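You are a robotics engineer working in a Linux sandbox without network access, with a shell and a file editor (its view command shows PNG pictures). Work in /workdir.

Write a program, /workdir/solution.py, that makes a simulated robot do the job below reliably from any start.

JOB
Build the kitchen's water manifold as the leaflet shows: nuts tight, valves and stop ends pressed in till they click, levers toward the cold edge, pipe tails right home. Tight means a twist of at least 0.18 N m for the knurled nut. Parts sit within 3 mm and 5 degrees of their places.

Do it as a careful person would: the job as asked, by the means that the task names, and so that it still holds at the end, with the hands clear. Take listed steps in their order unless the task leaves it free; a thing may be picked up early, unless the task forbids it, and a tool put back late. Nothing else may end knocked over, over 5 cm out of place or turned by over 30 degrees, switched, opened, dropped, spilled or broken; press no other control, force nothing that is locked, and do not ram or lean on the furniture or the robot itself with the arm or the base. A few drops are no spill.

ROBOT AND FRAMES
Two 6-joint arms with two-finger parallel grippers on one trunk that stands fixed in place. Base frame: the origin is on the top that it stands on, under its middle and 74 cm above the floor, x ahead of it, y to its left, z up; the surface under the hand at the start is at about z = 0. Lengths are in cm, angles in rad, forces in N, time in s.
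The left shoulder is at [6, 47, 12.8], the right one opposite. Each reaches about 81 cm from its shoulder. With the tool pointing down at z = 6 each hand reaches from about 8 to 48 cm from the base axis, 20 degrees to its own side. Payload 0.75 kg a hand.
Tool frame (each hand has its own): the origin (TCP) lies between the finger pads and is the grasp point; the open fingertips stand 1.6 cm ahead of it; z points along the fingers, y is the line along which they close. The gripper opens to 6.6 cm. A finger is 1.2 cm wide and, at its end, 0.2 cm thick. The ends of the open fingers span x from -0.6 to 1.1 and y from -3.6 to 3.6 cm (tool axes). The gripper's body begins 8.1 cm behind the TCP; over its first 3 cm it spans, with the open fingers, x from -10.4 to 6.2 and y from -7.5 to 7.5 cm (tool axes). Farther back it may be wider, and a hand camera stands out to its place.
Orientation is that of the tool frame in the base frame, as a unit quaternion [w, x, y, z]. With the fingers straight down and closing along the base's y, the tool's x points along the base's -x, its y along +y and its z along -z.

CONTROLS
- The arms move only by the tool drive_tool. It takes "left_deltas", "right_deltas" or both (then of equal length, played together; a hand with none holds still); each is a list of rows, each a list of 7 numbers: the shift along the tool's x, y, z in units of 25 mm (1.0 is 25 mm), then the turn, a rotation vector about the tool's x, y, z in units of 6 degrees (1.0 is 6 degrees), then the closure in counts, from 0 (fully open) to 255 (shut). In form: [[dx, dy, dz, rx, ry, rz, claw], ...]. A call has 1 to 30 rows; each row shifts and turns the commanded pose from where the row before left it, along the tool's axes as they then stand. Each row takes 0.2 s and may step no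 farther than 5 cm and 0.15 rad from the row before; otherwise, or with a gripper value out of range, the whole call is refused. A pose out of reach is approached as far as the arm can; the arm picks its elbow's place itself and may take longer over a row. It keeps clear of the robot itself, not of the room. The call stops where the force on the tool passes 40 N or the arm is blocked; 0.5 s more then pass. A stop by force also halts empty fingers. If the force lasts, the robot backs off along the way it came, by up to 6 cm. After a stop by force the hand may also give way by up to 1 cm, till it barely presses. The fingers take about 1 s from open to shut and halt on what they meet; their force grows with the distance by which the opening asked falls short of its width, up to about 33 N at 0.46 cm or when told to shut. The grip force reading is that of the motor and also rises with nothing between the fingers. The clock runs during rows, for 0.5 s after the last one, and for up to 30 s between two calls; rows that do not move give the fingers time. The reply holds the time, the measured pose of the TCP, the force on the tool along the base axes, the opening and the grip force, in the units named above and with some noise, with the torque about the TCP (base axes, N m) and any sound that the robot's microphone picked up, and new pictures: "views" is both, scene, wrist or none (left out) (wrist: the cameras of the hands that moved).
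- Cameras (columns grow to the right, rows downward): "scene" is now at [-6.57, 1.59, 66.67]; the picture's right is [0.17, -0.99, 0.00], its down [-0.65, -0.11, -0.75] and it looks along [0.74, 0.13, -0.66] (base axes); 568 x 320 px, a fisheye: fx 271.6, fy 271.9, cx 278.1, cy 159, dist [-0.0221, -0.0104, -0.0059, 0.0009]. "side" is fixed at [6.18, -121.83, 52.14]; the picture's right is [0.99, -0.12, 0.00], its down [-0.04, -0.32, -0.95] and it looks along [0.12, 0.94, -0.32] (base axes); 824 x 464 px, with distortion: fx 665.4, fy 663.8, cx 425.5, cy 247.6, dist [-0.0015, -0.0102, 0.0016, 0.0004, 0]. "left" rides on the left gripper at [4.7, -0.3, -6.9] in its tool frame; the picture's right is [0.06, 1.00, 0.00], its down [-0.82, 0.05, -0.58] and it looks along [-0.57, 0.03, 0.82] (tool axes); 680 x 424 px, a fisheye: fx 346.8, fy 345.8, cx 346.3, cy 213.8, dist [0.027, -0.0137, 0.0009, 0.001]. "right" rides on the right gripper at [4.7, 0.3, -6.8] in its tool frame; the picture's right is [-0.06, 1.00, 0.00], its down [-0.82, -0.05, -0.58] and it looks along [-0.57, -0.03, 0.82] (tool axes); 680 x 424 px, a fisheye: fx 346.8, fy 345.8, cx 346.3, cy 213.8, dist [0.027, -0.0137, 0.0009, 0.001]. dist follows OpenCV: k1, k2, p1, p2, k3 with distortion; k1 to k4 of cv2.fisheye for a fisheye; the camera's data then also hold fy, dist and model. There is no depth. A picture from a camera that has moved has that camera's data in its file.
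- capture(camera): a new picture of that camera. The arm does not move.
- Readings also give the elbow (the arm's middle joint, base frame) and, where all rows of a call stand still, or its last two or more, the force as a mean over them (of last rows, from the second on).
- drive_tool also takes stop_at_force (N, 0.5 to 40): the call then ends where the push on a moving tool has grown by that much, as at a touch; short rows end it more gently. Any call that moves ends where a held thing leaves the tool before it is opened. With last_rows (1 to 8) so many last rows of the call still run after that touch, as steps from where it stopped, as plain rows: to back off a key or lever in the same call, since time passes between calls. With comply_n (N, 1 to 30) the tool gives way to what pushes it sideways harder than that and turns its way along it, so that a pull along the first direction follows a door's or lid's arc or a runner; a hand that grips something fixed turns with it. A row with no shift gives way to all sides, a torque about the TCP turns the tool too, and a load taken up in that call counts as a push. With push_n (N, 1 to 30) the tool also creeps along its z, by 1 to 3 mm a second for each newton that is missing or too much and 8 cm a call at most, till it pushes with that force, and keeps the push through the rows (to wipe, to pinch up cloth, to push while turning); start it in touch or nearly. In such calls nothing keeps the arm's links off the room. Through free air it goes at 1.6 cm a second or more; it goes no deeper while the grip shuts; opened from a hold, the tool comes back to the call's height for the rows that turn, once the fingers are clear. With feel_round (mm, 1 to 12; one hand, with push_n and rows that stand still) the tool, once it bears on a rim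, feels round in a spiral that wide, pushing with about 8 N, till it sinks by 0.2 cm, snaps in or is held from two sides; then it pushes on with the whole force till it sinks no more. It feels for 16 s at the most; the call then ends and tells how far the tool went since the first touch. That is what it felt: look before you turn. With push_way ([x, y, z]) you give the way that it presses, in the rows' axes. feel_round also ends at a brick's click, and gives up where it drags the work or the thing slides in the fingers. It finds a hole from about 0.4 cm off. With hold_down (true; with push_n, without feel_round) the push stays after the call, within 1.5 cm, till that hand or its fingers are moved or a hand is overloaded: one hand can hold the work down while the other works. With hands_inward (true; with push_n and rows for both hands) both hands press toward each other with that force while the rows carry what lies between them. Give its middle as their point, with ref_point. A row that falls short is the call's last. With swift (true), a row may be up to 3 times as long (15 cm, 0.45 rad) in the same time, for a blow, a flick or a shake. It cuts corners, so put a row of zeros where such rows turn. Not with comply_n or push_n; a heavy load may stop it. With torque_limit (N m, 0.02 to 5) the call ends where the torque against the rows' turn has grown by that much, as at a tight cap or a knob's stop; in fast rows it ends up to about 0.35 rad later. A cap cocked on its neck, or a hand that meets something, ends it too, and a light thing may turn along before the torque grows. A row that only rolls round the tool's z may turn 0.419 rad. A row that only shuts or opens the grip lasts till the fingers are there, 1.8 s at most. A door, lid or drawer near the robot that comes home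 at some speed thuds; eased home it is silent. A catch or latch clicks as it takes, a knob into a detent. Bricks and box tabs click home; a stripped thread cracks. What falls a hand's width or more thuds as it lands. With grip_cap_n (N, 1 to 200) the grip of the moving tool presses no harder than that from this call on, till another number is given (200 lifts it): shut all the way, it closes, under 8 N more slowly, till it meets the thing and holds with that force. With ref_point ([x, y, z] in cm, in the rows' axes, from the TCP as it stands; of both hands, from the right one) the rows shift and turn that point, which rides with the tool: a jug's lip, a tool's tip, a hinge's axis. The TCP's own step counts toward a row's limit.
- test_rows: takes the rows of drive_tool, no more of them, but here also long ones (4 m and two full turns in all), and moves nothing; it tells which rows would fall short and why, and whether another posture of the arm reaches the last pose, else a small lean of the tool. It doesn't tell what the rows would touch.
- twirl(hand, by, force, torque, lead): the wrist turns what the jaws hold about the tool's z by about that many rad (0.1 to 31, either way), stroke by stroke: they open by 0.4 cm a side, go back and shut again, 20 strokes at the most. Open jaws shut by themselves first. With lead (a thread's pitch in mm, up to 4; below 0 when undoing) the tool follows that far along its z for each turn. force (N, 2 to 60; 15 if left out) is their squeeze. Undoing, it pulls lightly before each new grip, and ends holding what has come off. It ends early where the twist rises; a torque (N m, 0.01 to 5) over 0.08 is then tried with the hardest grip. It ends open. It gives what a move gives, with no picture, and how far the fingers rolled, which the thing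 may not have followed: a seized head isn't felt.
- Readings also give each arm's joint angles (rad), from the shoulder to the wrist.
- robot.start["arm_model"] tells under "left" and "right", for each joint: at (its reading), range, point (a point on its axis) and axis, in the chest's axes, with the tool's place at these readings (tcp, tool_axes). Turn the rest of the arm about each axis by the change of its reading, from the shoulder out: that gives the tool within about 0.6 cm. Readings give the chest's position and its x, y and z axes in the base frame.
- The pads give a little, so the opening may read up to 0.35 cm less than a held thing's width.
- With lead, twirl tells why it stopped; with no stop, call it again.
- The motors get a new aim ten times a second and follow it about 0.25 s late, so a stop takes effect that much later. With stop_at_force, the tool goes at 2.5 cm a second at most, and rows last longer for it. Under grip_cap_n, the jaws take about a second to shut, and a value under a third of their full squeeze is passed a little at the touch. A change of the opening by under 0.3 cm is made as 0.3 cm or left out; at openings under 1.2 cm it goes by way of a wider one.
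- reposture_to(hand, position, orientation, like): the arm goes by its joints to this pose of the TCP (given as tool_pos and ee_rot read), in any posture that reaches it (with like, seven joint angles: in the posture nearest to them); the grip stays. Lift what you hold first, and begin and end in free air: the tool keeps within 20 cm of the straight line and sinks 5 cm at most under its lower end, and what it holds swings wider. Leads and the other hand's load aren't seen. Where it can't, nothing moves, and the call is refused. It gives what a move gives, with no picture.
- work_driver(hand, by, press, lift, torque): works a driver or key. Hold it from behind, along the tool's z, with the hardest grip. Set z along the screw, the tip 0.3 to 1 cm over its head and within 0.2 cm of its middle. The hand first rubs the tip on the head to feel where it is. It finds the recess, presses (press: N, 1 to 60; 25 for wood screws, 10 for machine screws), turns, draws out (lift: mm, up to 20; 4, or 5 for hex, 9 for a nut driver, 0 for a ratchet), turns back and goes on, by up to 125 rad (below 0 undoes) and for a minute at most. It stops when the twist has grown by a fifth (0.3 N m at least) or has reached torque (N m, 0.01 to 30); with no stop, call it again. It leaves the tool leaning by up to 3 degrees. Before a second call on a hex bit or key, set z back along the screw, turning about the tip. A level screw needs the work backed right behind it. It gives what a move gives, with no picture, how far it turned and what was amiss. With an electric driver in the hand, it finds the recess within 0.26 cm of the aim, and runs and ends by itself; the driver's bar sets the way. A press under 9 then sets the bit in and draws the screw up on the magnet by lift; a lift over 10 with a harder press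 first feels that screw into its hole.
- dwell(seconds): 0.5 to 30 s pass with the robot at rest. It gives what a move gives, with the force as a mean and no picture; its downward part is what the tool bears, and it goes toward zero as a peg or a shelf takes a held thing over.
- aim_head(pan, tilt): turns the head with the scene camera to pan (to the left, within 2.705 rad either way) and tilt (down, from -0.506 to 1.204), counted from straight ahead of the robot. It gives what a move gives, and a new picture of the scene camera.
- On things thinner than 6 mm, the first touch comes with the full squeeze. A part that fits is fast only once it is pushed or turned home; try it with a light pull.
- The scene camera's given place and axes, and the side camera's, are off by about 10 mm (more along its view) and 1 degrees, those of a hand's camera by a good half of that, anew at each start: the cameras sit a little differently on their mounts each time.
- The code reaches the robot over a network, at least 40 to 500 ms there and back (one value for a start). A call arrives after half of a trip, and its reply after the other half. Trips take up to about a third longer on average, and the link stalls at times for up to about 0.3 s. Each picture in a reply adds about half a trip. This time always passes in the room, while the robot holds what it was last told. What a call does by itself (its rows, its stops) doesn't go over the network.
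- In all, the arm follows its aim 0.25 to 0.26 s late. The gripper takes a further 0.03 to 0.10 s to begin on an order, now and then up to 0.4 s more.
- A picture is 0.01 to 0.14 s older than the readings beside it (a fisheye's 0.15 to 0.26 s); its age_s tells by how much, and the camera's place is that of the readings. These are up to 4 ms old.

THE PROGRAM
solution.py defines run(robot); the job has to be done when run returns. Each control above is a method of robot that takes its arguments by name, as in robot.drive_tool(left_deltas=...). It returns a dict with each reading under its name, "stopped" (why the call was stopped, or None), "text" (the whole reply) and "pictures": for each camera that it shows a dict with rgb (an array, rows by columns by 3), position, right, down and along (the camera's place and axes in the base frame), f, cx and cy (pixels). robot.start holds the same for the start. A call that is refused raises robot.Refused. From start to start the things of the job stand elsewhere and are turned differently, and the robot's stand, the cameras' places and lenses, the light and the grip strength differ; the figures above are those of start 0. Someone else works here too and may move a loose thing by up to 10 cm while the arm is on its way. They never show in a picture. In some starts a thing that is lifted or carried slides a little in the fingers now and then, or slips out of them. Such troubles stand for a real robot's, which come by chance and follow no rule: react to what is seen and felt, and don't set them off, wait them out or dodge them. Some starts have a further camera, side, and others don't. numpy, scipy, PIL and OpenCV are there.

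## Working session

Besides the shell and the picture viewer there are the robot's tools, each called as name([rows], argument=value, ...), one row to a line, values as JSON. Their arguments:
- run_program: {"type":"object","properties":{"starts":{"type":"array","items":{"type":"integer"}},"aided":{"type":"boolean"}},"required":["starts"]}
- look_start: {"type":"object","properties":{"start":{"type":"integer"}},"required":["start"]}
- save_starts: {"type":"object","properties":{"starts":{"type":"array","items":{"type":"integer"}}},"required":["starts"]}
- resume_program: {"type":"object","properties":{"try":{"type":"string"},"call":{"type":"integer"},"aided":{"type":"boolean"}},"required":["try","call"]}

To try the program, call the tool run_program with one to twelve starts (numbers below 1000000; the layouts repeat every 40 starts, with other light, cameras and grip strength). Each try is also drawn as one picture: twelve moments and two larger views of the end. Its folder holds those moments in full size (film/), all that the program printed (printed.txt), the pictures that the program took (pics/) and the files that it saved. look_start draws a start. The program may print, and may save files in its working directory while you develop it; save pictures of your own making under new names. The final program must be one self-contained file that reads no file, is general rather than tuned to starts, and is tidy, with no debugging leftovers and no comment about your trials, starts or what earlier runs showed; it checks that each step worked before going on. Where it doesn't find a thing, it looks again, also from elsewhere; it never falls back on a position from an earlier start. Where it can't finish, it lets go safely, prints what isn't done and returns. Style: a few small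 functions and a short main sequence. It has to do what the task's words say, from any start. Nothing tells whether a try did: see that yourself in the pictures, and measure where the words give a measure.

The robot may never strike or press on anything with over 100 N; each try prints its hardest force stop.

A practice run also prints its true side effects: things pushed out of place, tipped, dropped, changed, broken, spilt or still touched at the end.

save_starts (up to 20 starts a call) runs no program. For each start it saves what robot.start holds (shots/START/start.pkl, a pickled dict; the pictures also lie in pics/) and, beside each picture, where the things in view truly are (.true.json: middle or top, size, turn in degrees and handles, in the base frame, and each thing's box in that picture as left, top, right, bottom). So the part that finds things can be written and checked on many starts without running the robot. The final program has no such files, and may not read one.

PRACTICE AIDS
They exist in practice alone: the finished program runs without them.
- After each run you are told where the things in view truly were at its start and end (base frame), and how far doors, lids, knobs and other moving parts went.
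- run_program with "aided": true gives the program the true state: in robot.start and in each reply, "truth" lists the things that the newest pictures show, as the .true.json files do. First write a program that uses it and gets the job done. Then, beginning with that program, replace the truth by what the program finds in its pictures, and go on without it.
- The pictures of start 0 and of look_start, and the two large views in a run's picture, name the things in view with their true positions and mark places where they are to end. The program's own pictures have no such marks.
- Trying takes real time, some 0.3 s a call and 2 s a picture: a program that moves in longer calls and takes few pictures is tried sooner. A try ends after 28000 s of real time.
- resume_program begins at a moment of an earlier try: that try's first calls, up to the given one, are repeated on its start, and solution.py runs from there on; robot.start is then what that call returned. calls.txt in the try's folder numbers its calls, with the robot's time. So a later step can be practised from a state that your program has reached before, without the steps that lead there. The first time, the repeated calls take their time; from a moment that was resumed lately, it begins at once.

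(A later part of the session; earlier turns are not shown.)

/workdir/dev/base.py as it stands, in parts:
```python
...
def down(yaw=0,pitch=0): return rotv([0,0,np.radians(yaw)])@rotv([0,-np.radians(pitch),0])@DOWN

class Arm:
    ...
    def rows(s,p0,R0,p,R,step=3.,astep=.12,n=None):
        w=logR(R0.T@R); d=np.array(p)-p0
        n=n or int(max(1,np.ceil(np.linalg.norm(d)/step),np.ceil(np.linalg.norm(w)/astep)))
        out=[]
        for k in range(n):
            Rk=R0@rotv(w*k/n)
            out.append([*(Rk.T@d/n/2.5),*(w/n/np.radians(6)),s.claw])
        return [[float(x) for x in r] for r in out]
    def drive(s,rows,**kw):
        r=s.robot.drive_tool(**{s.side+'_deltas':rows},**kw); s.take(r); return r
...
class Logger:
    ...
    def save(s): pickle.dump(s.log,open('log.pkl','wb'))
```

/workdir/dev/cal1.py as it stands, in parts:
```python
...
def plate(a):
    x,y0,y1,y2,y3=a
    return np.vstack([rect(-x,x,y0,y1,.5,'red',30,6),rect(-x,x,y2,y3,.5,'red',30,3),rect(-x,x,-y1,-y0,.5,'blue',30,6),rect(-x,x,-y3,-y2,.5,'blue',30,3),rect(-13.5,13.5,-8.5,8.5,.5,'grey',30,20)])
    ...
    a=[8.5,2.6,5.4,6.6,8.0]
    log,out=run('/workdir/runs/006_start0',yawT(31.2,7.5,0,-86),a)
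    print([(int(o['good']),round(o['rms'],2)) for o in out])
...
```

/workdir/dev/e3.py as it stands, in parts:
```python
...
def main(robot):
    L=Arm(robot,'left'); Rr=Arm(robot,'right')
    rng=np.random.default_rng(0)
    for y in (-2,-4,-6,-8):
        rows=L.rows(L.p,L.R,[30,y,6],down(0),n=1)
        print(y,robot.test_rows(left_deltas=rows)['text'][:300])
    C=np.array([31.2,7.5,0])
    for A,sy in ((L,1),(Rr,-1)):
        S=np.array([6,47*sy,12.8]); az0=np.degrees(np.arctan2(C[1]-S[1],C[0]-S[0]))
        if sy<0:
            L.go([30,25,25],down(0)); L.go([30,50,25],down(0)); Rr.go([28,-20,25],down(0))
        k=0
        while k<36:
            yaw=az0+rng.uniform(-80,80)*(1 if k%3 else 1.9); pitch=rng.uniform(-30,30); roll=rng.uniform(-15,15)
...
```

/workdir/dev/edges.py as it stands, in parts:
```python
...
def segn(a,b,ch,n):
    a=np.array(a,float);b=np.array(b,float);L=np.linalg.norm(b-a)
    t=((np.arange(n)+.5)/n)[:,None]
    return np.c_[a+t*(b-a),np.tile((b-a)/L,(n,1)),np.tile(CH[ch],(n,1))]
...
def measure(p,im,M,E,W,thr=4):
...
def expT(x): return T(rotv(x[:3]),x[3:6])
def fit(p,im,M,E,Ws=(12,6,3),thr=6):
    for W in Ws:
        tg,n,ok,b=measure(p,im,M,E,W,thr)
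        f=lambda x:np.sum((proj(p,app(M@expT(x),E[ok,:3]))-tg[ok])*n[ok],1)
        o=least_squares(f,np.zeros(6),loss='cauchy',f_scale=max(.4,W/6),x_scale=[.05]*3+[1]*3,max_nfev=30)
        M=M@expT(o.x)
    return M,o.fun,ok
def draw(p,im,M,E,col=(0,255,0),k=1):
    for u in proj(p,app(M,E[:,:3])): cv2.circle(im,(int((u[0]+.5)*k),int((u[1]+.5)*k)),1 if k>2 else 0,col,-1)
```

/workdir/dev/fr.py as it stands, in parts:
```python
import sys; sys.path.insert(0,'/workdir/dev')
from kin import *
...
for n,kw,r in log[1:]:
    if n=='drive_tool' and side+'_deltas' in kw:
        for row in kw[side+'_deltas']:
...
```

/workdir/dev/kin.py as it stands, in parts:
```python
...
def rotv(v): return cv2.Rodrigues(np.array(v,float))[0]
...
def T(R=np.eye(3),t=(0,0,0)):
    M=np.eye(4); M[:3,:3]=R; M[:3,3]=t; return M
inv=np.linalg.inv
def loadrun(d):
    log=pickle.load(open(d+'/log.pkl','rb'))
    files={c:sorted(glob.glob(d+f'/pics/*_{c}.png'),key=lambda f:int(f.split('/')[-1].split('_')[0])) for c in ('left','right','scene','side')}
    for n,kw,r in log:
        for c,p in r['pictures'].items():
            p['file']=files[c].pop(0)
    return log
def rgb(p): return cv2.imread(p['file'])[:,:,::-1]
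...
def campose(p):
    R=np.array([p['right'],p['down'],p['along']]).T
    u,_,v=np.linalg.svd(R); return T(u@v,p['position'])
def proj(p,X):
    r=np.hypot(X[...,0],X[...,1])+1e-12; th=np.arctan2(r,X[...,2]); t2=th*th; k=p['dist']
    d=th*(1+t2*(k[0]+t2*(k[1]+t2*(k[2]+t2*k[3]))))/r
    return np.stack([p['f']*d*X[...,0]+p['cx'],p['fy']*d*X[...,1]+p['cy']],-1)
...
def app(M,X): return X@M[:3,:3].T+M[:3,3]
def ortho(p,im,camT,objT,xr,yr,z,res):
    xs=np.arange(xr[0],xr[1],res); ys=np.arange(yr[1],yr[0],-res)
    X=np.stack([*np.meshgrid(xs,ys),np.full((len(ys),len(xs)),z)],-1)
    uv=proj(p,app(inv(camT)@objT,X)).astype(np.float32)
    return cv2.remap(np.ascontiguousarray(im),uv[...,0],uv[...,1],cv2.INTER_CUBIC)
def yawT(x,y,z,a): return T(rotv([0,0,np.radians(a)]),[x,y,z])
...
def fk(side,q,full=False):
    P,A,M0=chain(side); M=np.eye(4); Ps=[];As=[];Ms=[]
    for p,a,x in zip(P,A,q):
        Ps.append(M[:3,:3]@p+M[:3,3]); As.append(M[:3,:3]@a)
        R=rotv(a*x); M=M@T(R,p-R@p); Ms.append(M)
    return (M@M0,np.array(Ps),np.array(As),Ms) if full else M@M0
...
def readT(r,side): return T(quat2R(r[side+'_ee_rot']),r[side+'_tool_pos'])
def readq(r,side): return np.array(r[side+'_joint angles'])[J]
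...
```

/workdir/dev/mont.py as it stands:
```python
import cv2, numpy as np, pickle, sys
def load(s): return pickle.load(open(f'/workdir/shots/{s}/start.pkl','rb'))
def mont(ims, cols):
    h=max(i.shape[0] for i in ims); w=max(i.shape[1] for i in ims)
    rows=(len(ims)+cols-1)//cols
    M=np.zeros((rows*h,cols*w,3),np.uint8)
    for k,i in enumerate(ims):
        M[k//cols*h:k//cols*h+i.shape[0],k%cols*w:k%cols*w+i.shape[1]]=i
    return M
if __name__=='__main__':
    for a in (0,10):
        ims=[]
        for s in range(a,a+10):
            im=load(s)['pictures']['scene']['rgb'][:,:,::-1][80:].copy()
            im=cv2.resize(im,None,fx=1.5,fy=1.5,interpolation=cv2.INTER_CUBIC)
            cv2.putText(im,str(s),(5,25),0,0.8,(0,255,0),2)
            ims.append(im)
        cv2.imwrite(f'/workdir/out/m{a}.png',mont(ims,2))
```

View /workdir/out/a.png

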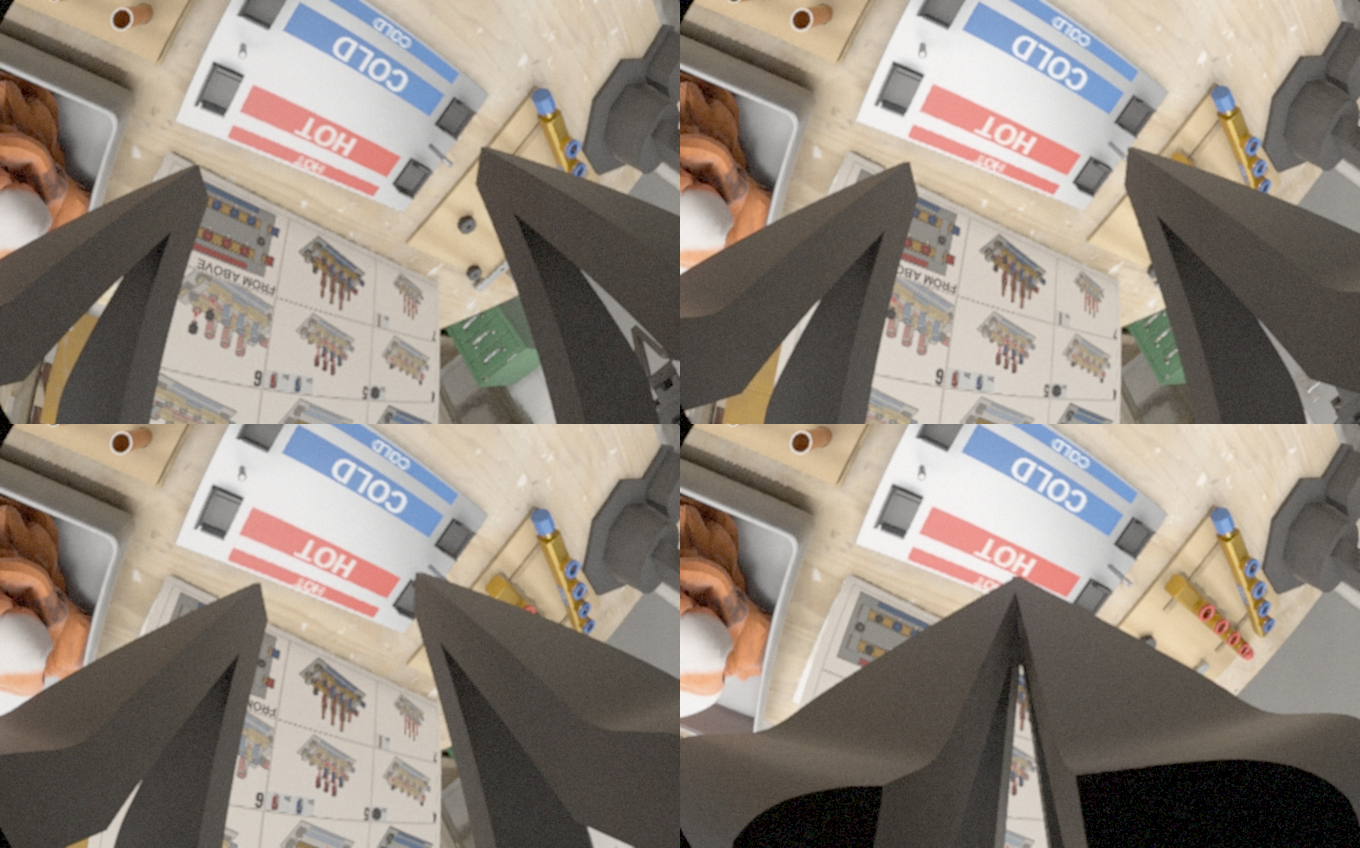

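```bash
cd /workdir; cat > dev/fing.py <<'E'
import sys; sys.path.insert(0,'/workdir/dev')
from edges import *
from mont import load,mont
def fingers(a,o):
    xa,ya,xb,yb=a[:4]; E=[]
    for s in (1,-1):
        A=np.array([xa,s*(o/2+ya),1.6]); B=np.array([xb,s*(o/2+yb),1.6])
        O=A+[a[4],s*a[5],-3]; I=B+[a[6],s*a[7],-4]
        for u,v,n in ((O,A,14),(A,B,5),(B,I,14)):
            E.append(segn(u,v,'dark',n) if s>0 else segn(v,u,'dark',n))
    return np.vstack(E)
obs=[]
for s in range(40):
    st=load(s)
    for side in ('left','right'):
        p=st['pictures'][side]; obs.append(dict(k=(s,side),p=p,im=p['rgb'].astype(np.float32),o=6.61,C=inv(readT(st,side))@campose(p)))
log=loadrun('/workdir/runs/006_start0')
for i,(n,kw,r) in enumerate(log):
    if n=='capture' and len(log)-16<i<len(log)-2:
        p=r['pictures']['right']; obs.append(dict(k=(0,'right'),p=p,im=rgb(p).astype(np.float32),o=log[i-1][2]['right_opening']))
MC={'left':T(np.array([[.06,-.816,-.575],[.998,.049,.034],[0,-.576,.818]]),[4.7,-.3,-6.73]),'right':T(np.array([[-.06,-.816,-.575],[.998,-.049,-.034],[0,-.576,.818]]),[4.7,.3,-6.81])}
for k in MC: u,_,v=np.linalg.svd(MC[k][:3,:3]); MC[k][:3,:3]=u@v
# rough start from hand-picked pixels in the right pictures of start 0
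px={6.61:[(199,166),(207,198),(482,147),(476,183),(100,212),(580,203),(165,365),(530,365)],3.5:[(261,160),(266,194),(417,149),(415,187),(150,213),(520,207),(232,365),(460,365)]}
p=obs[1]['p']
def f(x):
    M=inv(MC['right']@T(np.eye(3),x[8:11])); R=[]
    for o,P in px.items():
        X=np.array([[x[0],-o/2-x[1],1.6],[x[2],-o/2-x[3],1.6],[x[0],o/2+x[1],1.6],[x[2],o/2+x[3],1.6]])
        R+=list((proj(p,app(M,X))-P[:4]).ravel())
    return np.r_[R,(x[0]+x[2])*100]
x=least_squares(f,[.6,.1,-.6,0,.5,2,-1,0,0,0,1.]).x; print(x,f(x).round(1))
a=np.r_[x[:4],.9,1.7,-1.2,0]
def coarse(o,a):
    E=fingers(a,o['o']); g=cv2.GaussianBlur(np.log(o['im'].mean(2)+20),(0,0),2); best=None
    ts=np.stack(np.meshgrid(np.arange(-1.5,1.6,.1),np.arange(-1.5,1.6,.1),np.arange(-2.6,2.7,.2)),-1).reshape(-1,3)
    M=inv(MC[o['k'][1]]); X=app(M,E[:,:3]); uv=proj(o['p'],X); d=proj(o['p'],X+.01*E[:,3:6]@M[:3,:3].T)-uv; d/=np.linalg.norm(d,axis=1)[:,None]; n=np.c_[d[:,1],-d[:,0]]
    U=proj(o['p'],X[None]-ts[:,None]).astype(np.float32); n=n.astype(np.float32)
    sm=lambda U:cv2.remap(g,U[...,0],U[...,1],cv2.INTER_LINEAR)
    sc=np.clip(sm(U-4*n)-sm(U+4*n),-1,.7).mean(1); return ts[sc.argmax()],sc.max()
Tt={}
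for o in obs:
    if o['k'] not in Tt: Tt[o['k']],o['sc']=coarse(o,a)
keys=list(Tt); t=np.array([Tt[k] for k in keys])
for W in (14,8,5,3,2):
    Ms=lambda t,o:inv(MC[o['k'][1]]@T(np.eye(3),t[keys.index(o['k'])]))
    ms=[measure(o['p'],o['im'],Ms(t,o),fingers(a,o['o']),W,5) for o in obs]
    def f(x):
        a=x[:8]; t=x[8:].reshape(-1,3); F={oo:fingers(a,oo) for oo in set(o['o'] for o in obs)}
        return np.concatenate([np.sum((proj(o['p'],app(Ms(t,o),F[o['o']][m[2],:3]))-m[0][m[2]])*m[1][m[2]],1) for o,m in zip(obs,ms)]+[[(a[0]+a[2])*300],t.ravel()*.3])
    r=least_squares(f,np.r_[a,t.ravel()],loss='soft_l1',f_scale=.5,max_nfev=8); a=r.x[:8]; t=r.x[8:].reshape(-1,3); print(W,a,np.median(abs(r.fun)),np.median(t,0),t.std(0),t[:2].ravel())
print(np.sort(t,0)[[0,1,2,-3,-2,-1]])
ims=[]
for o in obs[0:4]+obs[-2:]:
    im=o['im'][:,:,::-1].astype(np.uint8).copy(); draw(o['p'],im,Ms(t,o),fingers(a,o['o']),k=1); ims.append(im[100:400,60:620])
cv2.imwrite('/workdir/out/a.png',mont(ims,3))
E
time python3 dev/fing.py
```

```text
[ 0.474  0.019 -0.474  0.036 -3.107 19.008  3.937 -0.     0.155 -0.038  1.684] [-0.4 -1.5  0.9 -0.2 -0.4  1.6  1.1  0.8 -1.1 -1.1  0.5 -0.  -0.8  1.1  0.3 -0.8 -0. ]
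14 [ 0.653 -0.129 -0.477 -0.05   0.52   1.663 -1.238  0.28 ] 0.8420487381554316 [0.112 0.199 0.448] [0.396 0.442 0.871] [-0.247 -0.529  0.71   0.131 -0.234  2.053]
8 [ 0.629 -0.118 -0.402 -0.107  0.481  1.743 -1.639  0.503] 0.45353402561779665 [0.112 0.252 0.49 ] [0.396 0.431 0.849] [-0.313 -0.365  0.304  0.138 -0.148  1.96 ]
5 [ 0.624 -0.114 -0.396 -0.11   0.479  1.748 -1.624  0.496] 0.38808406445232757 [0.109 0.25  0.48 ] [0.393 0.431 0.852] [-0.313 -0.376  0.346  0.14  -0.141  1.951]
3 [ 0.421 -0.027 -0.601 -0.036  0.507  1.646 -1.526  0.443] 0.3463396277996522 [0.118 0.462 0.355] [0.399 0.441 0.874] [-0.33  -0.182  0.243  0.155  0.057  1.85 ]
2 [ 0.429 -0.025 -0.595 -0.034  0.509  1.634 -1.534  0.446] 0.3116146805866391 [0.119 0.467 0.344] [0.399 0.441 0.875] [-0.332 -0.187  0.232  0.155  0.047  1.848]
[[-1.373 -0.637 -2.644]
 [-1.088 -0.455 -2.528]
 [-0.979 -0.421 -2.466]
 [ 0.644  1.34   1.853]
 [ 0.729  1.393  1.907]
 [ 1.034  1.808  1.994]]
real	0m36.506s
user	0m41.178s
sys	0m1.816s
```

View /workdir/out/a.png

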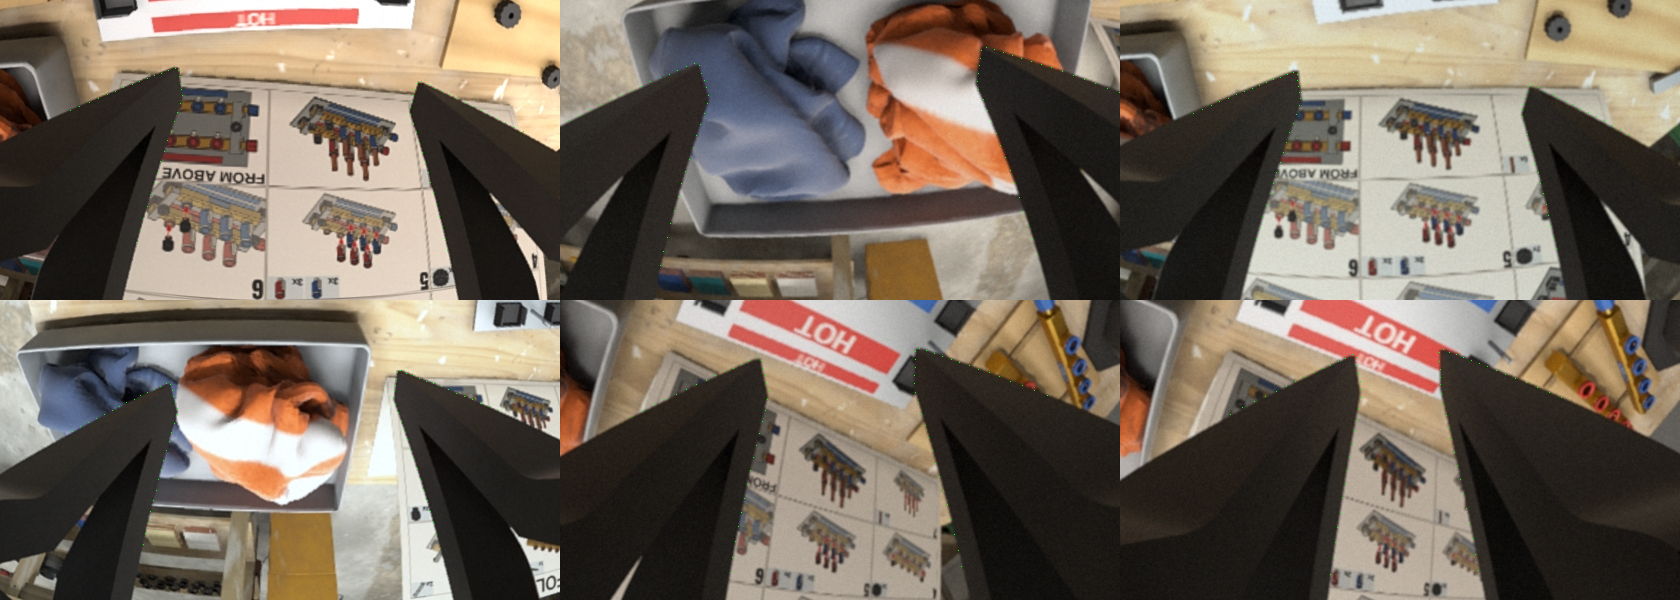

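```bash
cd /workdir
cat > dev/c0.py <<'E'
import sys; sys.path.insert(0,'/workdir/dev')
from edges import *
MC={'left':T(np.array([[.06,-.816,-.575],[.998,.049,.034],[0,-.576,.818]]),[4.697,-.307,-6.729]),'right':T(np.array([[-.061,-.816,-.575],[.998,-.05,-.035],[0,-.576,.817]]),[4.7,.298,-6.814])}
for k in MC: u,_,v=np.linalg.svd(MC[k][:3,:3]); MC[k][:3,:3]=u@v
OFF={'left':np.radians([-0.923,0.125,0.178,-1.183,2.94,0.316]),'right':np.radians([-1.622,-0.326,-0.142,3.769,1.479,-1.259])}
CAM={'left':np.r_[np.radians([.054,.147,.163]),-.394,-.683,.12],'right':np.r_[np.radians([.235,.585,.306]),.07,-.445,1.829]}
def aik(side,G):
    sy=1 if side=='left' else -1
    w=G[:3,3]-19.975*G[:3,2]-[6,47*sy,12.8]; az=np.arctan2(w[1],w[0]); r=np.hypot(w[0],w[1]); d=np.linalg.norm(w); L1=np.hypot(5.95,30); b=np.arctan2(5.95,30)
    e=np.arccos(np.clip((d*d-L1*L1-900)/(60*L1),-1,1)); q2=np.arctan2(r,w[2])-np.arctan2(30*np.sin(e),L1+30*np.cos(e))-b; q3=e+b
    R=(rotv([0,0,az])@rotv([0,q2+q3,0])).T@G[:3,:3]
    q5=np.arccos(np.clip(R[2,2],-1,1)); q4=np.arctan2(R[1,2],R[0,2]); q6=np.arctan2(R[2,1],-R[2,0])
    return np.array([-sy*az,q2,q3,-sy*q4,q5,-sy*q6])
def truecam(side,p):
    q=aik(side,campose(p)@inv(MC[side])); return fk(side,q+OFF[side])@MC[side]@expT(CAM[side])
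def pic(f):
    p=json.load(open(f[:-4]+'.json')); p['file']=f; return p
def grid(o,xr,yr,res):
    o=np.ascontiguousarray(o[:,:,::-1])
    for x in range(int(np.ceil(xr[0])),int(xr[1])+1):
        u=int((x-xr[0])/res); cv2.line(o,(u,0),(u,6),(0,255,0)); cv2.putText(o,str(x),(u-4,18),0,.35,(0,255,0))
        for y in range(int(np.ceil(yr[0])),int(yr[1])+1): cv2.circle(o,(u,int((yr[1]-y)/res)),1,(0,255,0),-1)
    for y in range(int(np.ceil(yr[0])),int(yr[1])+1): cv2.putText(o,str(y),(0,int((yr[1]-y)/res)+3),0,.35,(0,255,0))
    return o
E
cat > dev/e4.py <<'E'
import sys; sys.path.insert(0,'/workdir/dev')
import c0
def run(robot):
    robot=Logger(robot)
    try: main(robot)
    finally: robot.save()
def main(robot):
    L=Arm(robot,'left'); Rr=Arm(robot,'right')
    for A in (L,Rr): A.C=c0.T(A.R,A.p)
    def goq(A,q,views='none',**kw):
        G=c0.fk(A.side,q); rows=A.rows(A.C[:3,3],A.C[:3,:3],G[:3,3],G[:3,:3]); A.C=G
        return A.drive(rows,views=views,**kw)
    def go(A,p,R): return goq(A,c0.aik(A.side,c0.T(R,p))-c0.OFF[A.side])
    def look(A,target,d,yaw,pitch,roll=0):
        R=down(yaw,pitch)@rotv([np.radians(roll),0,0]); v=R@rotv([0,-np.radians(14),0])@[0,0,1]
        p=np.array(target)-v*d-R@[4.7,0,-6.9]
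        go(A,[*A.p[:2],max(A.p[2],14)],A.R);go(A,[p[0],p[1],max(p[2],14)],R); go(A,p,R); robot.dwell(seconds=.5); robot.capture(camera=A.side); print(p)
    # step response
    q0=c0.aik('left',c0.T(down(-40),[30,12,14])); goq(L,q0)
    q=q0.copy()
    for s in [1]*10+[-1]*16+[1]*16:
        q+=s*np.radians([.1,.25,.2,.1,.1,.1]); r=goq(L,q); print('ramp',np.degrees(q-q0),np.degrees(c0.readq(r,'left')-q0),r['left_force'])
    P=np.array([31.2,7.5,0]); ex=np.array([np.cos(np.radians(-86)),np.sin(np.radians(-86)),0])
    look(L,P-11*ex+[0,0,2],17,0,20); look(L,P-11*ex+[0,0,2],17,-86,35); look(L,P-11*ex+[0,0,2],17,-86,-14); look(L,P-11*ex+[0,0,2],18,94,10)
    look(L,P+11*ex+[0,0,2],17,-86,35);look(L,P+11*ex+[0,0,2],20,-10,20,-20)
    look(L,[27.5,40,4],24,0,-14); look(L,[27.5,49,4],17,0,-14); look(L,[27.5,31,4],17,0,-14); look(L,[27.5,30,4],17,80,30); look(L,[27.5,50,4],17,-90,30)
    look(L,[39,46,1],17,0,-14); look(L,[39,46,1],17,90,35);look(L,[39,46,1],17,-90,35); look(L,[39,33,1],13,0,40)
    go(L,[35,40,20],down(0))
    look(Rr,[26,-22,4],28,0,-14); look(Rr,[19.5,-17,5],15,0,-14); look(Rr,[19.5,-12,5],17,90,30); look(Rr,[20,-38.4,1],15,0,-14); look(Rr,[20,-38.4,1],16,90,20); look(Rr,[20,-29,3],16,90,35); look(Rr,[19.5,-17,5],17,10,30)
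E
cat dev/base.py dev/e4.py > solution.py; python3 -c "
import sys; sys.path.insert(0,'dev')
from c0 import *
for s in ('left','right'):
    q=np.array([.5,.3,1.2,.4,1.3,-1.]); print(aik(s,fk(s,q)))"
```

```text
[ 0.5  0.3  1.2  0.4  1.3 -1. ]
[ 0.5  0.3  1.2  0.4  1.3 -1. ]
```

run_program(starts=[0], aided=true)

```text
start 0: the program ran to its end; ended at 186 s after 154 calls; force stops 2, the hardest at 42 N; side effects: none; picture: runs/007_start0/film.png
truly, at the start (base frame, cm): manifold wall plate middle [31.2, 7.5, 2.7], turned -86.0 degrees; hot manifold middle [27.5, 40.2, 3.4], turned -90.0 degrees; cold manifold middle [20.2, 38.4, 3.4], turned 79.0 degrees; pipe tail middle [26.5, -27.9, 4.3], turned -180.0 degrees; pipe tail middle [26.5, -33.3, 4.3], turned -180.0 degrees; pipe tail middle [32.9, -11.7, 4.3], turned -180.0 degrees; pipe tail middle [32.9, -17.1, 4.3], turned -180.0 degrees; pipe tail middle [32.9, -22.5, 4.3], turned -180.0 degrees; pipe tail middle [32.9, -27.9, 4.3], turned -180.0 degrees; bridge clamp middle [39.1, 46.0, 1.1], turned -179.0 degrees; bridge clamp middle [39.5, 54.9, 1.1], turned -96.0 degrees; red stem valve middle [19.5, -11.7, 4.2], turned -90.0 degrees; red stem valve middle [19.5, -17.1, 4.2], turned -90.0 degrees; red stem valve middle [19.5, -22.5, 4.2], turned -90.0 degrees; stop end middle [20.1, -27.9, 2.7], turned -180.0 degrees; blue stem valve middle [19.9, -38.4, 1.1], turned 49.0 degrees
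truly, at the end (base frame, cm): manifold wall plate middle [31.2, 7.5, 2.7], turned -86.0 degrees; hot manifold middle [29.9, 34.8, 3.3], turned -100.0 degrees; cold manifold middle [20.2, 38.4, 3.4], turned 79.0 degrees; pipe tail middle [26.5, -27.9, 4.3], turned -180.0 degrees; pipe tail middle [26.5, -33.3, 4.3], turned -180.0 degrees; pipe tail middle [32.9, -11.7, 4.3], turned -180.0 degrees; pipe tail middle [32.9, -17.1, 4.3], turned -180.0 degrees; pipe tail middle [32.9, -22.5, 4.3], turned -180.0 degrees; pipe tail middle [32.9, -27.9, 4.3], turned -180.0 degrees; bridge clamp middle [39.3, 45.9, 1.1], turned -178.0 degrees; bridge clamp middle [39.5, 54.9, 1.1], turned -96.0 degrees; red stem valve middle [19.5, -11.7, 4.2], turned -90.0 degrees; red stem valve middle [19.5, -17.1, 4.2], turned -90.0 degrees; red stem valve middle [19.5, -22.5, 4.2], turned -90.0 degrees; stop end middle [20.1, -27.9, 2.7], turned -180.0 degrees; blue stem valve middle [19.9, -38.4, 1.1], turned 49.0 degrees
9  0.113 -0.115 -0.076  0.023] [1.5, -1.9, -4.7]
ramp [-0.3  -0.75 -0.6  -0.3  -0.3  -0.3 ] [ 0.016  0.273  0.113 -0.401 -0.477  0.023] [3.4, -5.6, -2.0]
ramp [-0.4 -1.  -0.8 -0.4 -0.4 -0.4] [-0.041  0.159 -0.002 -0.401 -0.591 -0.148] [-0.3, -1.6, -3.9]
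ramp [-0.5  -1.25 -1.   -0.5  -0.5  -0.5 ] [-0.271  0.101 -0.575 -0.401 -0.591 -0.378] [1.9, -4.0, -4.1]
ramp [-0.6 -1.5 -1.2 -0.6 -0.6 -0.6] [-0.385 -0.013 -0.804 -0.802 -0.591 -0.435] [0.7, -1.3, -4.3]
ramp [-0.5  -1.25 -1.   -0.5  -0.5  -0.5 ] [-0.385 -0.128 -0.804 -0.802 -0.591 -0.435] [3.1, -3.1, -3.4]
ramp [-0.4 -1.  -0.8 -0.4 -0.4 -0.4] [-0.385 -0.128 -0.862 -0.516 -0.477 -0.435] [2.4, -3.4, -1.6]
ramp [-0.3  -0.75 -0.6  -0.3  -0.3  -0.3 ] [-0.385 -0.243 -0.804 -0.401 -0.477 -0.435] [6.1, -7.3, 1.3]
ramp [-0.2 -0.5 -0.4 -0.2 -0.2 -0.2] [-0.271 -0.243 -0.69  -0.401 -0.305 -0.435] [2.8, -2.9, -0.8]
ramp [-0.1  -0.25 -0.2  -0.1  -0.1  -0.1 ] [-0.041 -0.243 -0.174 -0.401 -0.42  -0.263] [4.2, -4.6, 0.9]
ramp [ 0. -0.  0. -0.  0.  0.] [-0.041 -0.243 -0.174 -0.286 -0.076 -0.148] [1.2, -0.3, 0.1]
ramp [0.1  0.25 0.2  0.1  0.1  0.1 ] [ 0.016 -0.243  0.342 -0.172 -0.076 -0.148] [3.7, -4.1, 1.7]
ramp [0.2 0.5 0.4 0.2 0.2 0.2] [ 0.016 -0.243  0.514 -0.115 -0.19  -0.148] [2.9, -2.6, 1.5]
ramp [0.3  0.75 0.6  0.3  0.3  0.3 ] [ 0.36  -0.128  0.743 -0.115 -0.076  0.253] [1.8, -1.7, 2.7]
ramp [0.4 1.  0.8 0.4 0.4 0.4] [ 0.36  -0.128  0.8    0.172 -0.019  0.253] [1.2, 0.4, 1.8]
ramp [0.5  1.25 1.   0.5  0.5  0.5 ] [0.36  0.273 0.915 0.401 0.211 0.253] [-0.7, 1.1, 1.4]
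ramp [0.6 1.5 1.2 0.6 0.6 0.6] [0.761 0.502 1.144 0.286 0.325 0.711] [-0.1, 1.0, 2.9]
ramp [0.7  1.75 1.4  0.7  0.7  0.7 ] [0.761 0.789 1.201 0.516 0.497 0.711] [0.4, 0.1, 2.9]
ramp [0.8 2.  1.6 0.8 0.8 0.8] [0.818 1.075 1.602 0.573 0.612 0.711] [-1.1, 1.2, 1.2]
ramp [0.9  2.25 1.8  0.9  0.9  0.9 ] [0.818 1.19  1.946 0.688 0.497 0.826] [-0.7, 2.0, 2.4]
ramp [1.  2.5 2.  1.  1.  1. ] [0.933 1.476 2.003 0.802 0.784 0.826] [-0.9, 2.6, 0.9]
[27.703 18.473 11.217]
[30.082 23.483 10.197]
[30.634 15.589 11.168]
[30.537 16.982 12.465]
[31.617  1.537 10.197]
[27.138 -6.965 12.996]
[30.391 40.    20.168]
[30.391 49.    13.168]
[30.391 31.    13.168]
[26.755 25.776 12.603]
[27.5   54.289 12.603]
[41.891 46.    10.168]
[39.    40.978  9.197]
[39.    51.022  9.197]
[36.518 33.     6.377]
[ 28.891 -22.     24.168]
[ 22.391 -17.     12.168]
[ 19.5   -16.289  13.603]
[ 22.891 -38.4     8.168]
[ 20.    -40.571   9.388]
[ 20.    -33.268  10.541]
[ 15.276 -17.745  13.603]
```

```bash
cd /workdir; python3 - <<'E'
import sys; sys.path.insert(0,'dev')
from c0 import *
log=loadrun('runs/007_start0')
for i,(n,kw,r) in enumerate(log):
    if r.get('stopped') or (n=='drive_tool' and 44<i<125 and 'left_deltas' in kw and 0):
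        print(i,n,r['stopped'],r['text'][:200].replace('\n','|'), np.degrees(readq(r,'left')).round(), np.degrees(readq(log[i-1][2],'left')).round() if 'left_ee_rot' in log[i-1][2] else None)
E
grep ramp runs/007_start0/printed.txt | head -22 | cut -c1-110
```

```text
99 drive_tool stopped in row 13 (left hand): the force on the tool passed its limit at 42 N (the readings are from after the stop); the commanded pose is now the measured one time: 112.6|left_tool_pos: [29.01, 38.21, 7.5]|left_ee_rot: [0.247, -0.539, 0.786, -0.174]|left_force: [-3.5, 4.6, 0.9]|left_wrist_torque: [-0.1, -0.09, -0.13]|left_opening: 6.57|left_grasp_force: 0.0 [ 37. -30. 156. -42.  30. 138.] None
111 drive_tool stopped in row 2 (left hand): the force on the tool passed its limit at 40 N (the readings are from after the stop); the commanded pose is now the measured one time: 135.2|left_tool_pos: [34.2, 39.51, 4.56]|left_ee_rot: [0.55, 0.146, 0.822, -0.028]|left_force: [-1.1, -0.2, 4.3]|left_wrist_torque: [0.14, 0.69, 0.06]|left_opening: 6.54|left_grasp_force: 0.0|le [  18.    4.  171. -175.   62.  172.] [  18.  -10.  173. -174.   45.  169.]
ramp [0.1  0.25 0.2  0.1  0.1  0.1 ] [-0.041  1.075  0.342 -0.115 -0.076  0.023] [6.9, -9.0, -0.2]
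ramp [0.2 0.5 0.4 0.2 0.2 0.2] [ 0.016  1.075  0.514  0.    -0.076  0.138] [5.5, -7.2, 0.3]
ramp [0.3  0.75 0.6  0.3  0.3  0.3 ] [ 0.36   1.075  0.915  0.    -0.019  0.539] [3.7, -3.3, -1.0]
ramp [0.4 1.  0.8 0.4 0.4 0.4] [0.36  1.075 0.915 0.286 0.096 0.539] [1.9, -3.9, 0.6]
ramp [0.5  1.25 1.   0.5  0.5  0.5 ] [0.417 1.075 1.144 0.286 0.096 0.539] [4.1, -4.6, 2.4]
ramp [0.6 1.5 1.2 0.6 0.6 0.6] [0.417 1.075 1.144 0.401 0.383 0.539] [3.1, -3.4, 2.6]
ramp [0.7  1.75 1.4  0.7  0.7  0.7 ] [0.761 1.075 1.316 0.516 0.497 0.826] [0.0, 1.3, 1.2]
ramp [0.8 2.  1.6 0.8 0.8 0.8] [0.818 1.075 1.43  0.516 0.612 0.94 ] [0.3, -0.3, 3.4]
ramp [0.9  2.25 1.8  0.9  0.9  0.9 ] [0.818 1.075 1.831 0.802 0.612 0.94 ] [0.4, -0.5, 4.2]
ramp [1.  2.5 2.  1.  1.  1. ] [0.818 1.476 1.831 0.802 0.784 1.055] [-1.9, 3.7, 1.3]
ramp [0.9  2.25 1.8  0.9  0.9  0.9 ] [0.818 1.591 1.717 0.802 1.185 1.055] [-3.3, 6.5, -0.2]
ramp [0.8 2.  1.6 0.8 0.8 0.8] [0.818 1.591 1.717 0.802 0.784 1.055] [-0.5, 0.8, 0.9]
ramp [0.7  1.75 1.4  0.7  0.7  0.7 ] [0.818 1.591 1.717 0.573 0.784 0.711] [-1.5, 1.8, -0.8]
ramp [0.6 1.5 1.2 0.6 0.6 0.6] [0.818 1.591 1.717 0.573 0.726 0.711] [-2.0, 2.8, -2.2]
ramp [0.5  1.25 1.   0.5  0.5  0.5 ] [0.761 1.591 1.316 0.573 0.726 0.654] [-1.0, 0.6, -2.2]
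ramp [0.4 1.  0.8 0.4 0.4 0.4] [0.761 1.591 1.316 0.286 0.096 0.654] [3.3, -6.2, 0.1]
ramp [0.3  0.75 0.6  0.3  0.3  0.3 ] [0.761 1.591 1.201 0.115 0.211 0.654] [2.1, -3.9, -2.8]
ramp [0.2 0.5 0.4 0.2 0.2 0.2] [0.761 1.476 0.915 0.    0.211 0.654] [2.9, -5.1, -3.2]
ramp [0.1  0.25 0.2  0.1  0.1  0.1 ] [0.646 1.362 0.915 0.    0.211 0.539] [-0.2, -1.9, -3.9]
ramp [ 0. -0.  0. -0.  0.  0.] [ 0.245  1.19   0.743  0.    -0.019  0.253] [0.8, -1.7, -3.5]
ramp [-0.1  -0.25 -0.2  -0.1  -0.1  -0.1 ] [ 0.245  1.075  0.227 -0.115 -0.019  0.253] [-0.6, -2.3, -5.6]
ramp [-0.2 -0.5 -0.4 -0.2 -0.2 -0.2] [ 0.016  0.789  0.113 -0.115 -0.076  0.023] [1.5, -1.9, -4.7]
```

```bash
cd /workdir
python3 - <<'E'
import sys; sys.path.insert(0,'dev')
from c0 import *
from mont import mont
log=loadrun('runs/007_start0')
caps=[(kw['camera'],r['pictures'][kw['camera']]) for n,kw,r in log if n=='capture']
z=lambda k,x0,x1,y0,y1,s=3:cv2.resize((255*(rgb(caps[k][1])[y0:y1,x0:x1,::-1]/255.)**.7).astype(np.uint8)[::-1,::-1],None,fx=s,fy=s,interpolation=cv2.INTER_CUBIC)
cv2.imwrite('out/a.png',mont([z(k,170,500,0,190,2) for k in (0,1,2,3,4,5,11,12,14,17,19,21)],3))
E
```

```text
(no output)
```

View /workdir/out/a.png

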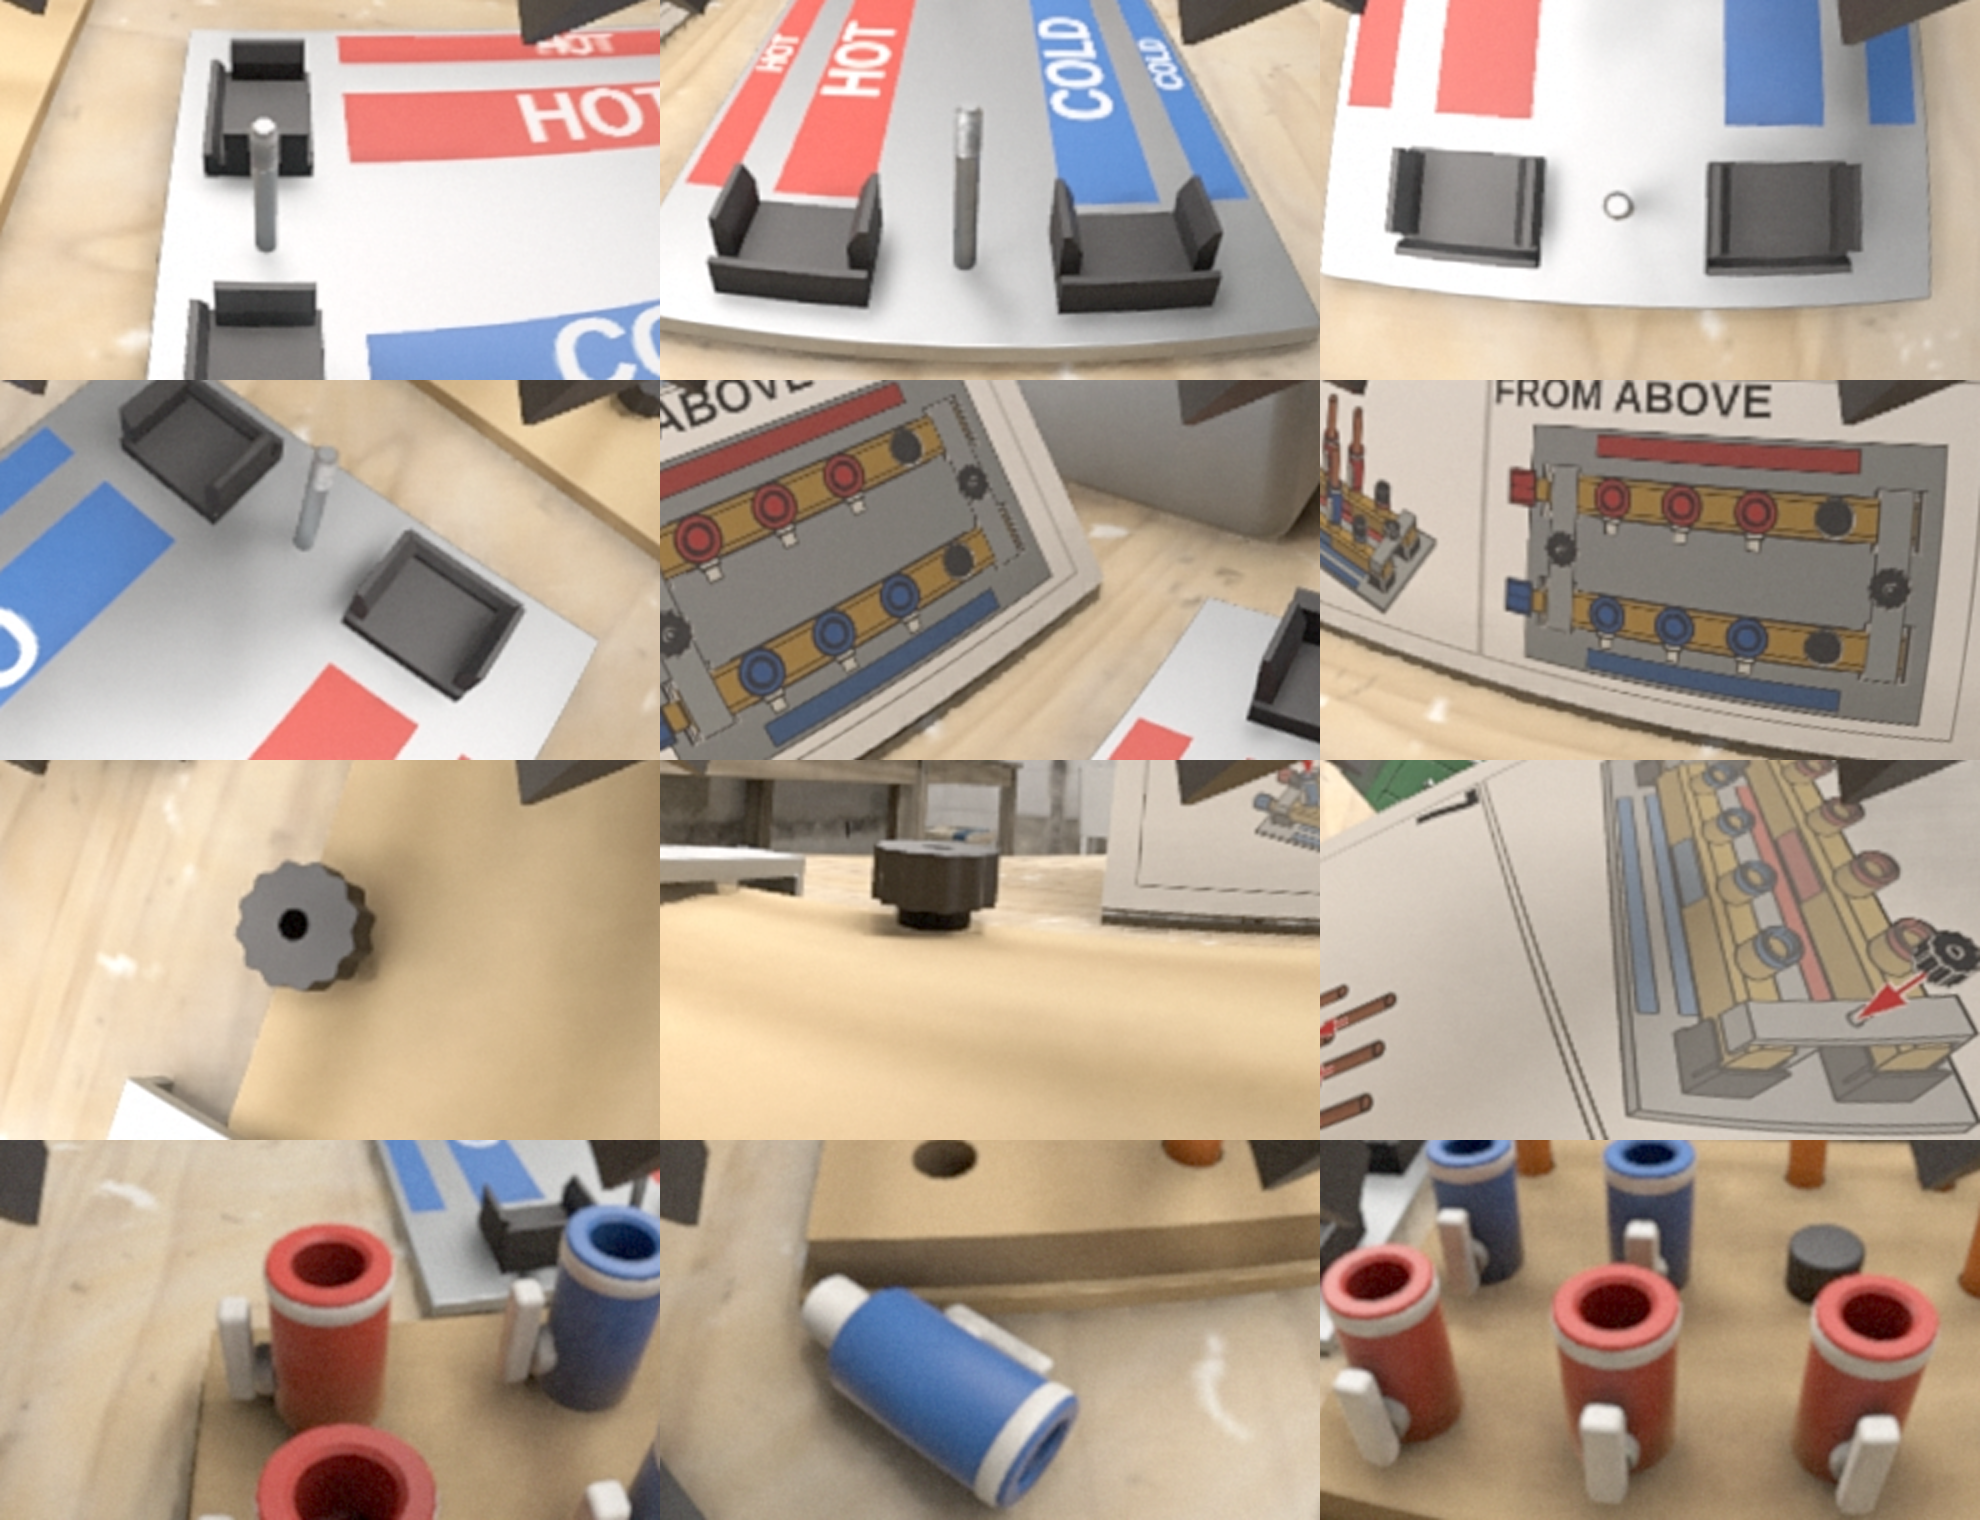

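```bash
cd /workdir; cat > dev/meas.py <<'E'
import sys; sys.path.insert(0,'/workdir/dev')
from c0 import *
from mont import mont
from cal1 import plate
log=loadrun('/workdir/runs/007_start0')
caps=[(kw['camera'],r['pictures'][kw['camera']]) for n,kw,r in log if n=='capture']
PL=yawT(31.2,7.5,0,-86)@expT([0,0,.019,-.57,-.015,0])
def br(p): return (255*(rgb(p)/255.)**.7).astype(np.uint8)
def O(sp,obj,xr,yr,z,res,cam=None):
    s,p=sp; return grid(ortho(p,br(p),truecam(s,p) if cam is None else cam,obj,xr,yr,z,res),xr,yr,res)
def pcam(sp):
    s,p=sp; M,f,ok=fit(p,rgb(p).astype(np.float32),inv(truecam(s,p))@PL,plate([8.5,2.6,5.4,6.7,8.1]),(4,2)); return inv(M)
RX=T(rotv([np.pi/2,0,0])); RY=T(np.array([[0,0,1],[1,0,0],[0,1,0.]]))
if __name__=='__main__':
    r5=lambda n:(n.split('_')[1],pic(f'/workdir/runs/005_start0/pics/{n}.png'))
    ims=[O(caps[2],np.eye(4),(-15,-7),(-1,7),1.0,.02,pcam(caps[2])),
     O(caps[1],RY,(-1,7),(-1,7),-11.0,.02,pcam(caps[1])),
     O(caps[1],RY,(-1,7),(-1,7),-12.4,.02,pcam(caps[1])),
     O(caps[0],RX,(-15,-7),(-1,7),0,.02,pcam(caps[0]))]
    HM=yawT(27.5,40.2,0,-90)
    a=mont(ims,4)
    b=mont([O(caps[6],HM,(-16,16),(-3,3),5.5,.02),O(caps[6],HM,(-16,16),(-3,3),2.5,.02),O(r5('018_left'),HM@RX,(-16,16),(0,6),0,.02)],1)
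    cv2.imwrite('/workdir/out/a.png',np.vstack([a,b]))
E
python3 dev/meas.py
```

```text
(no output)
```

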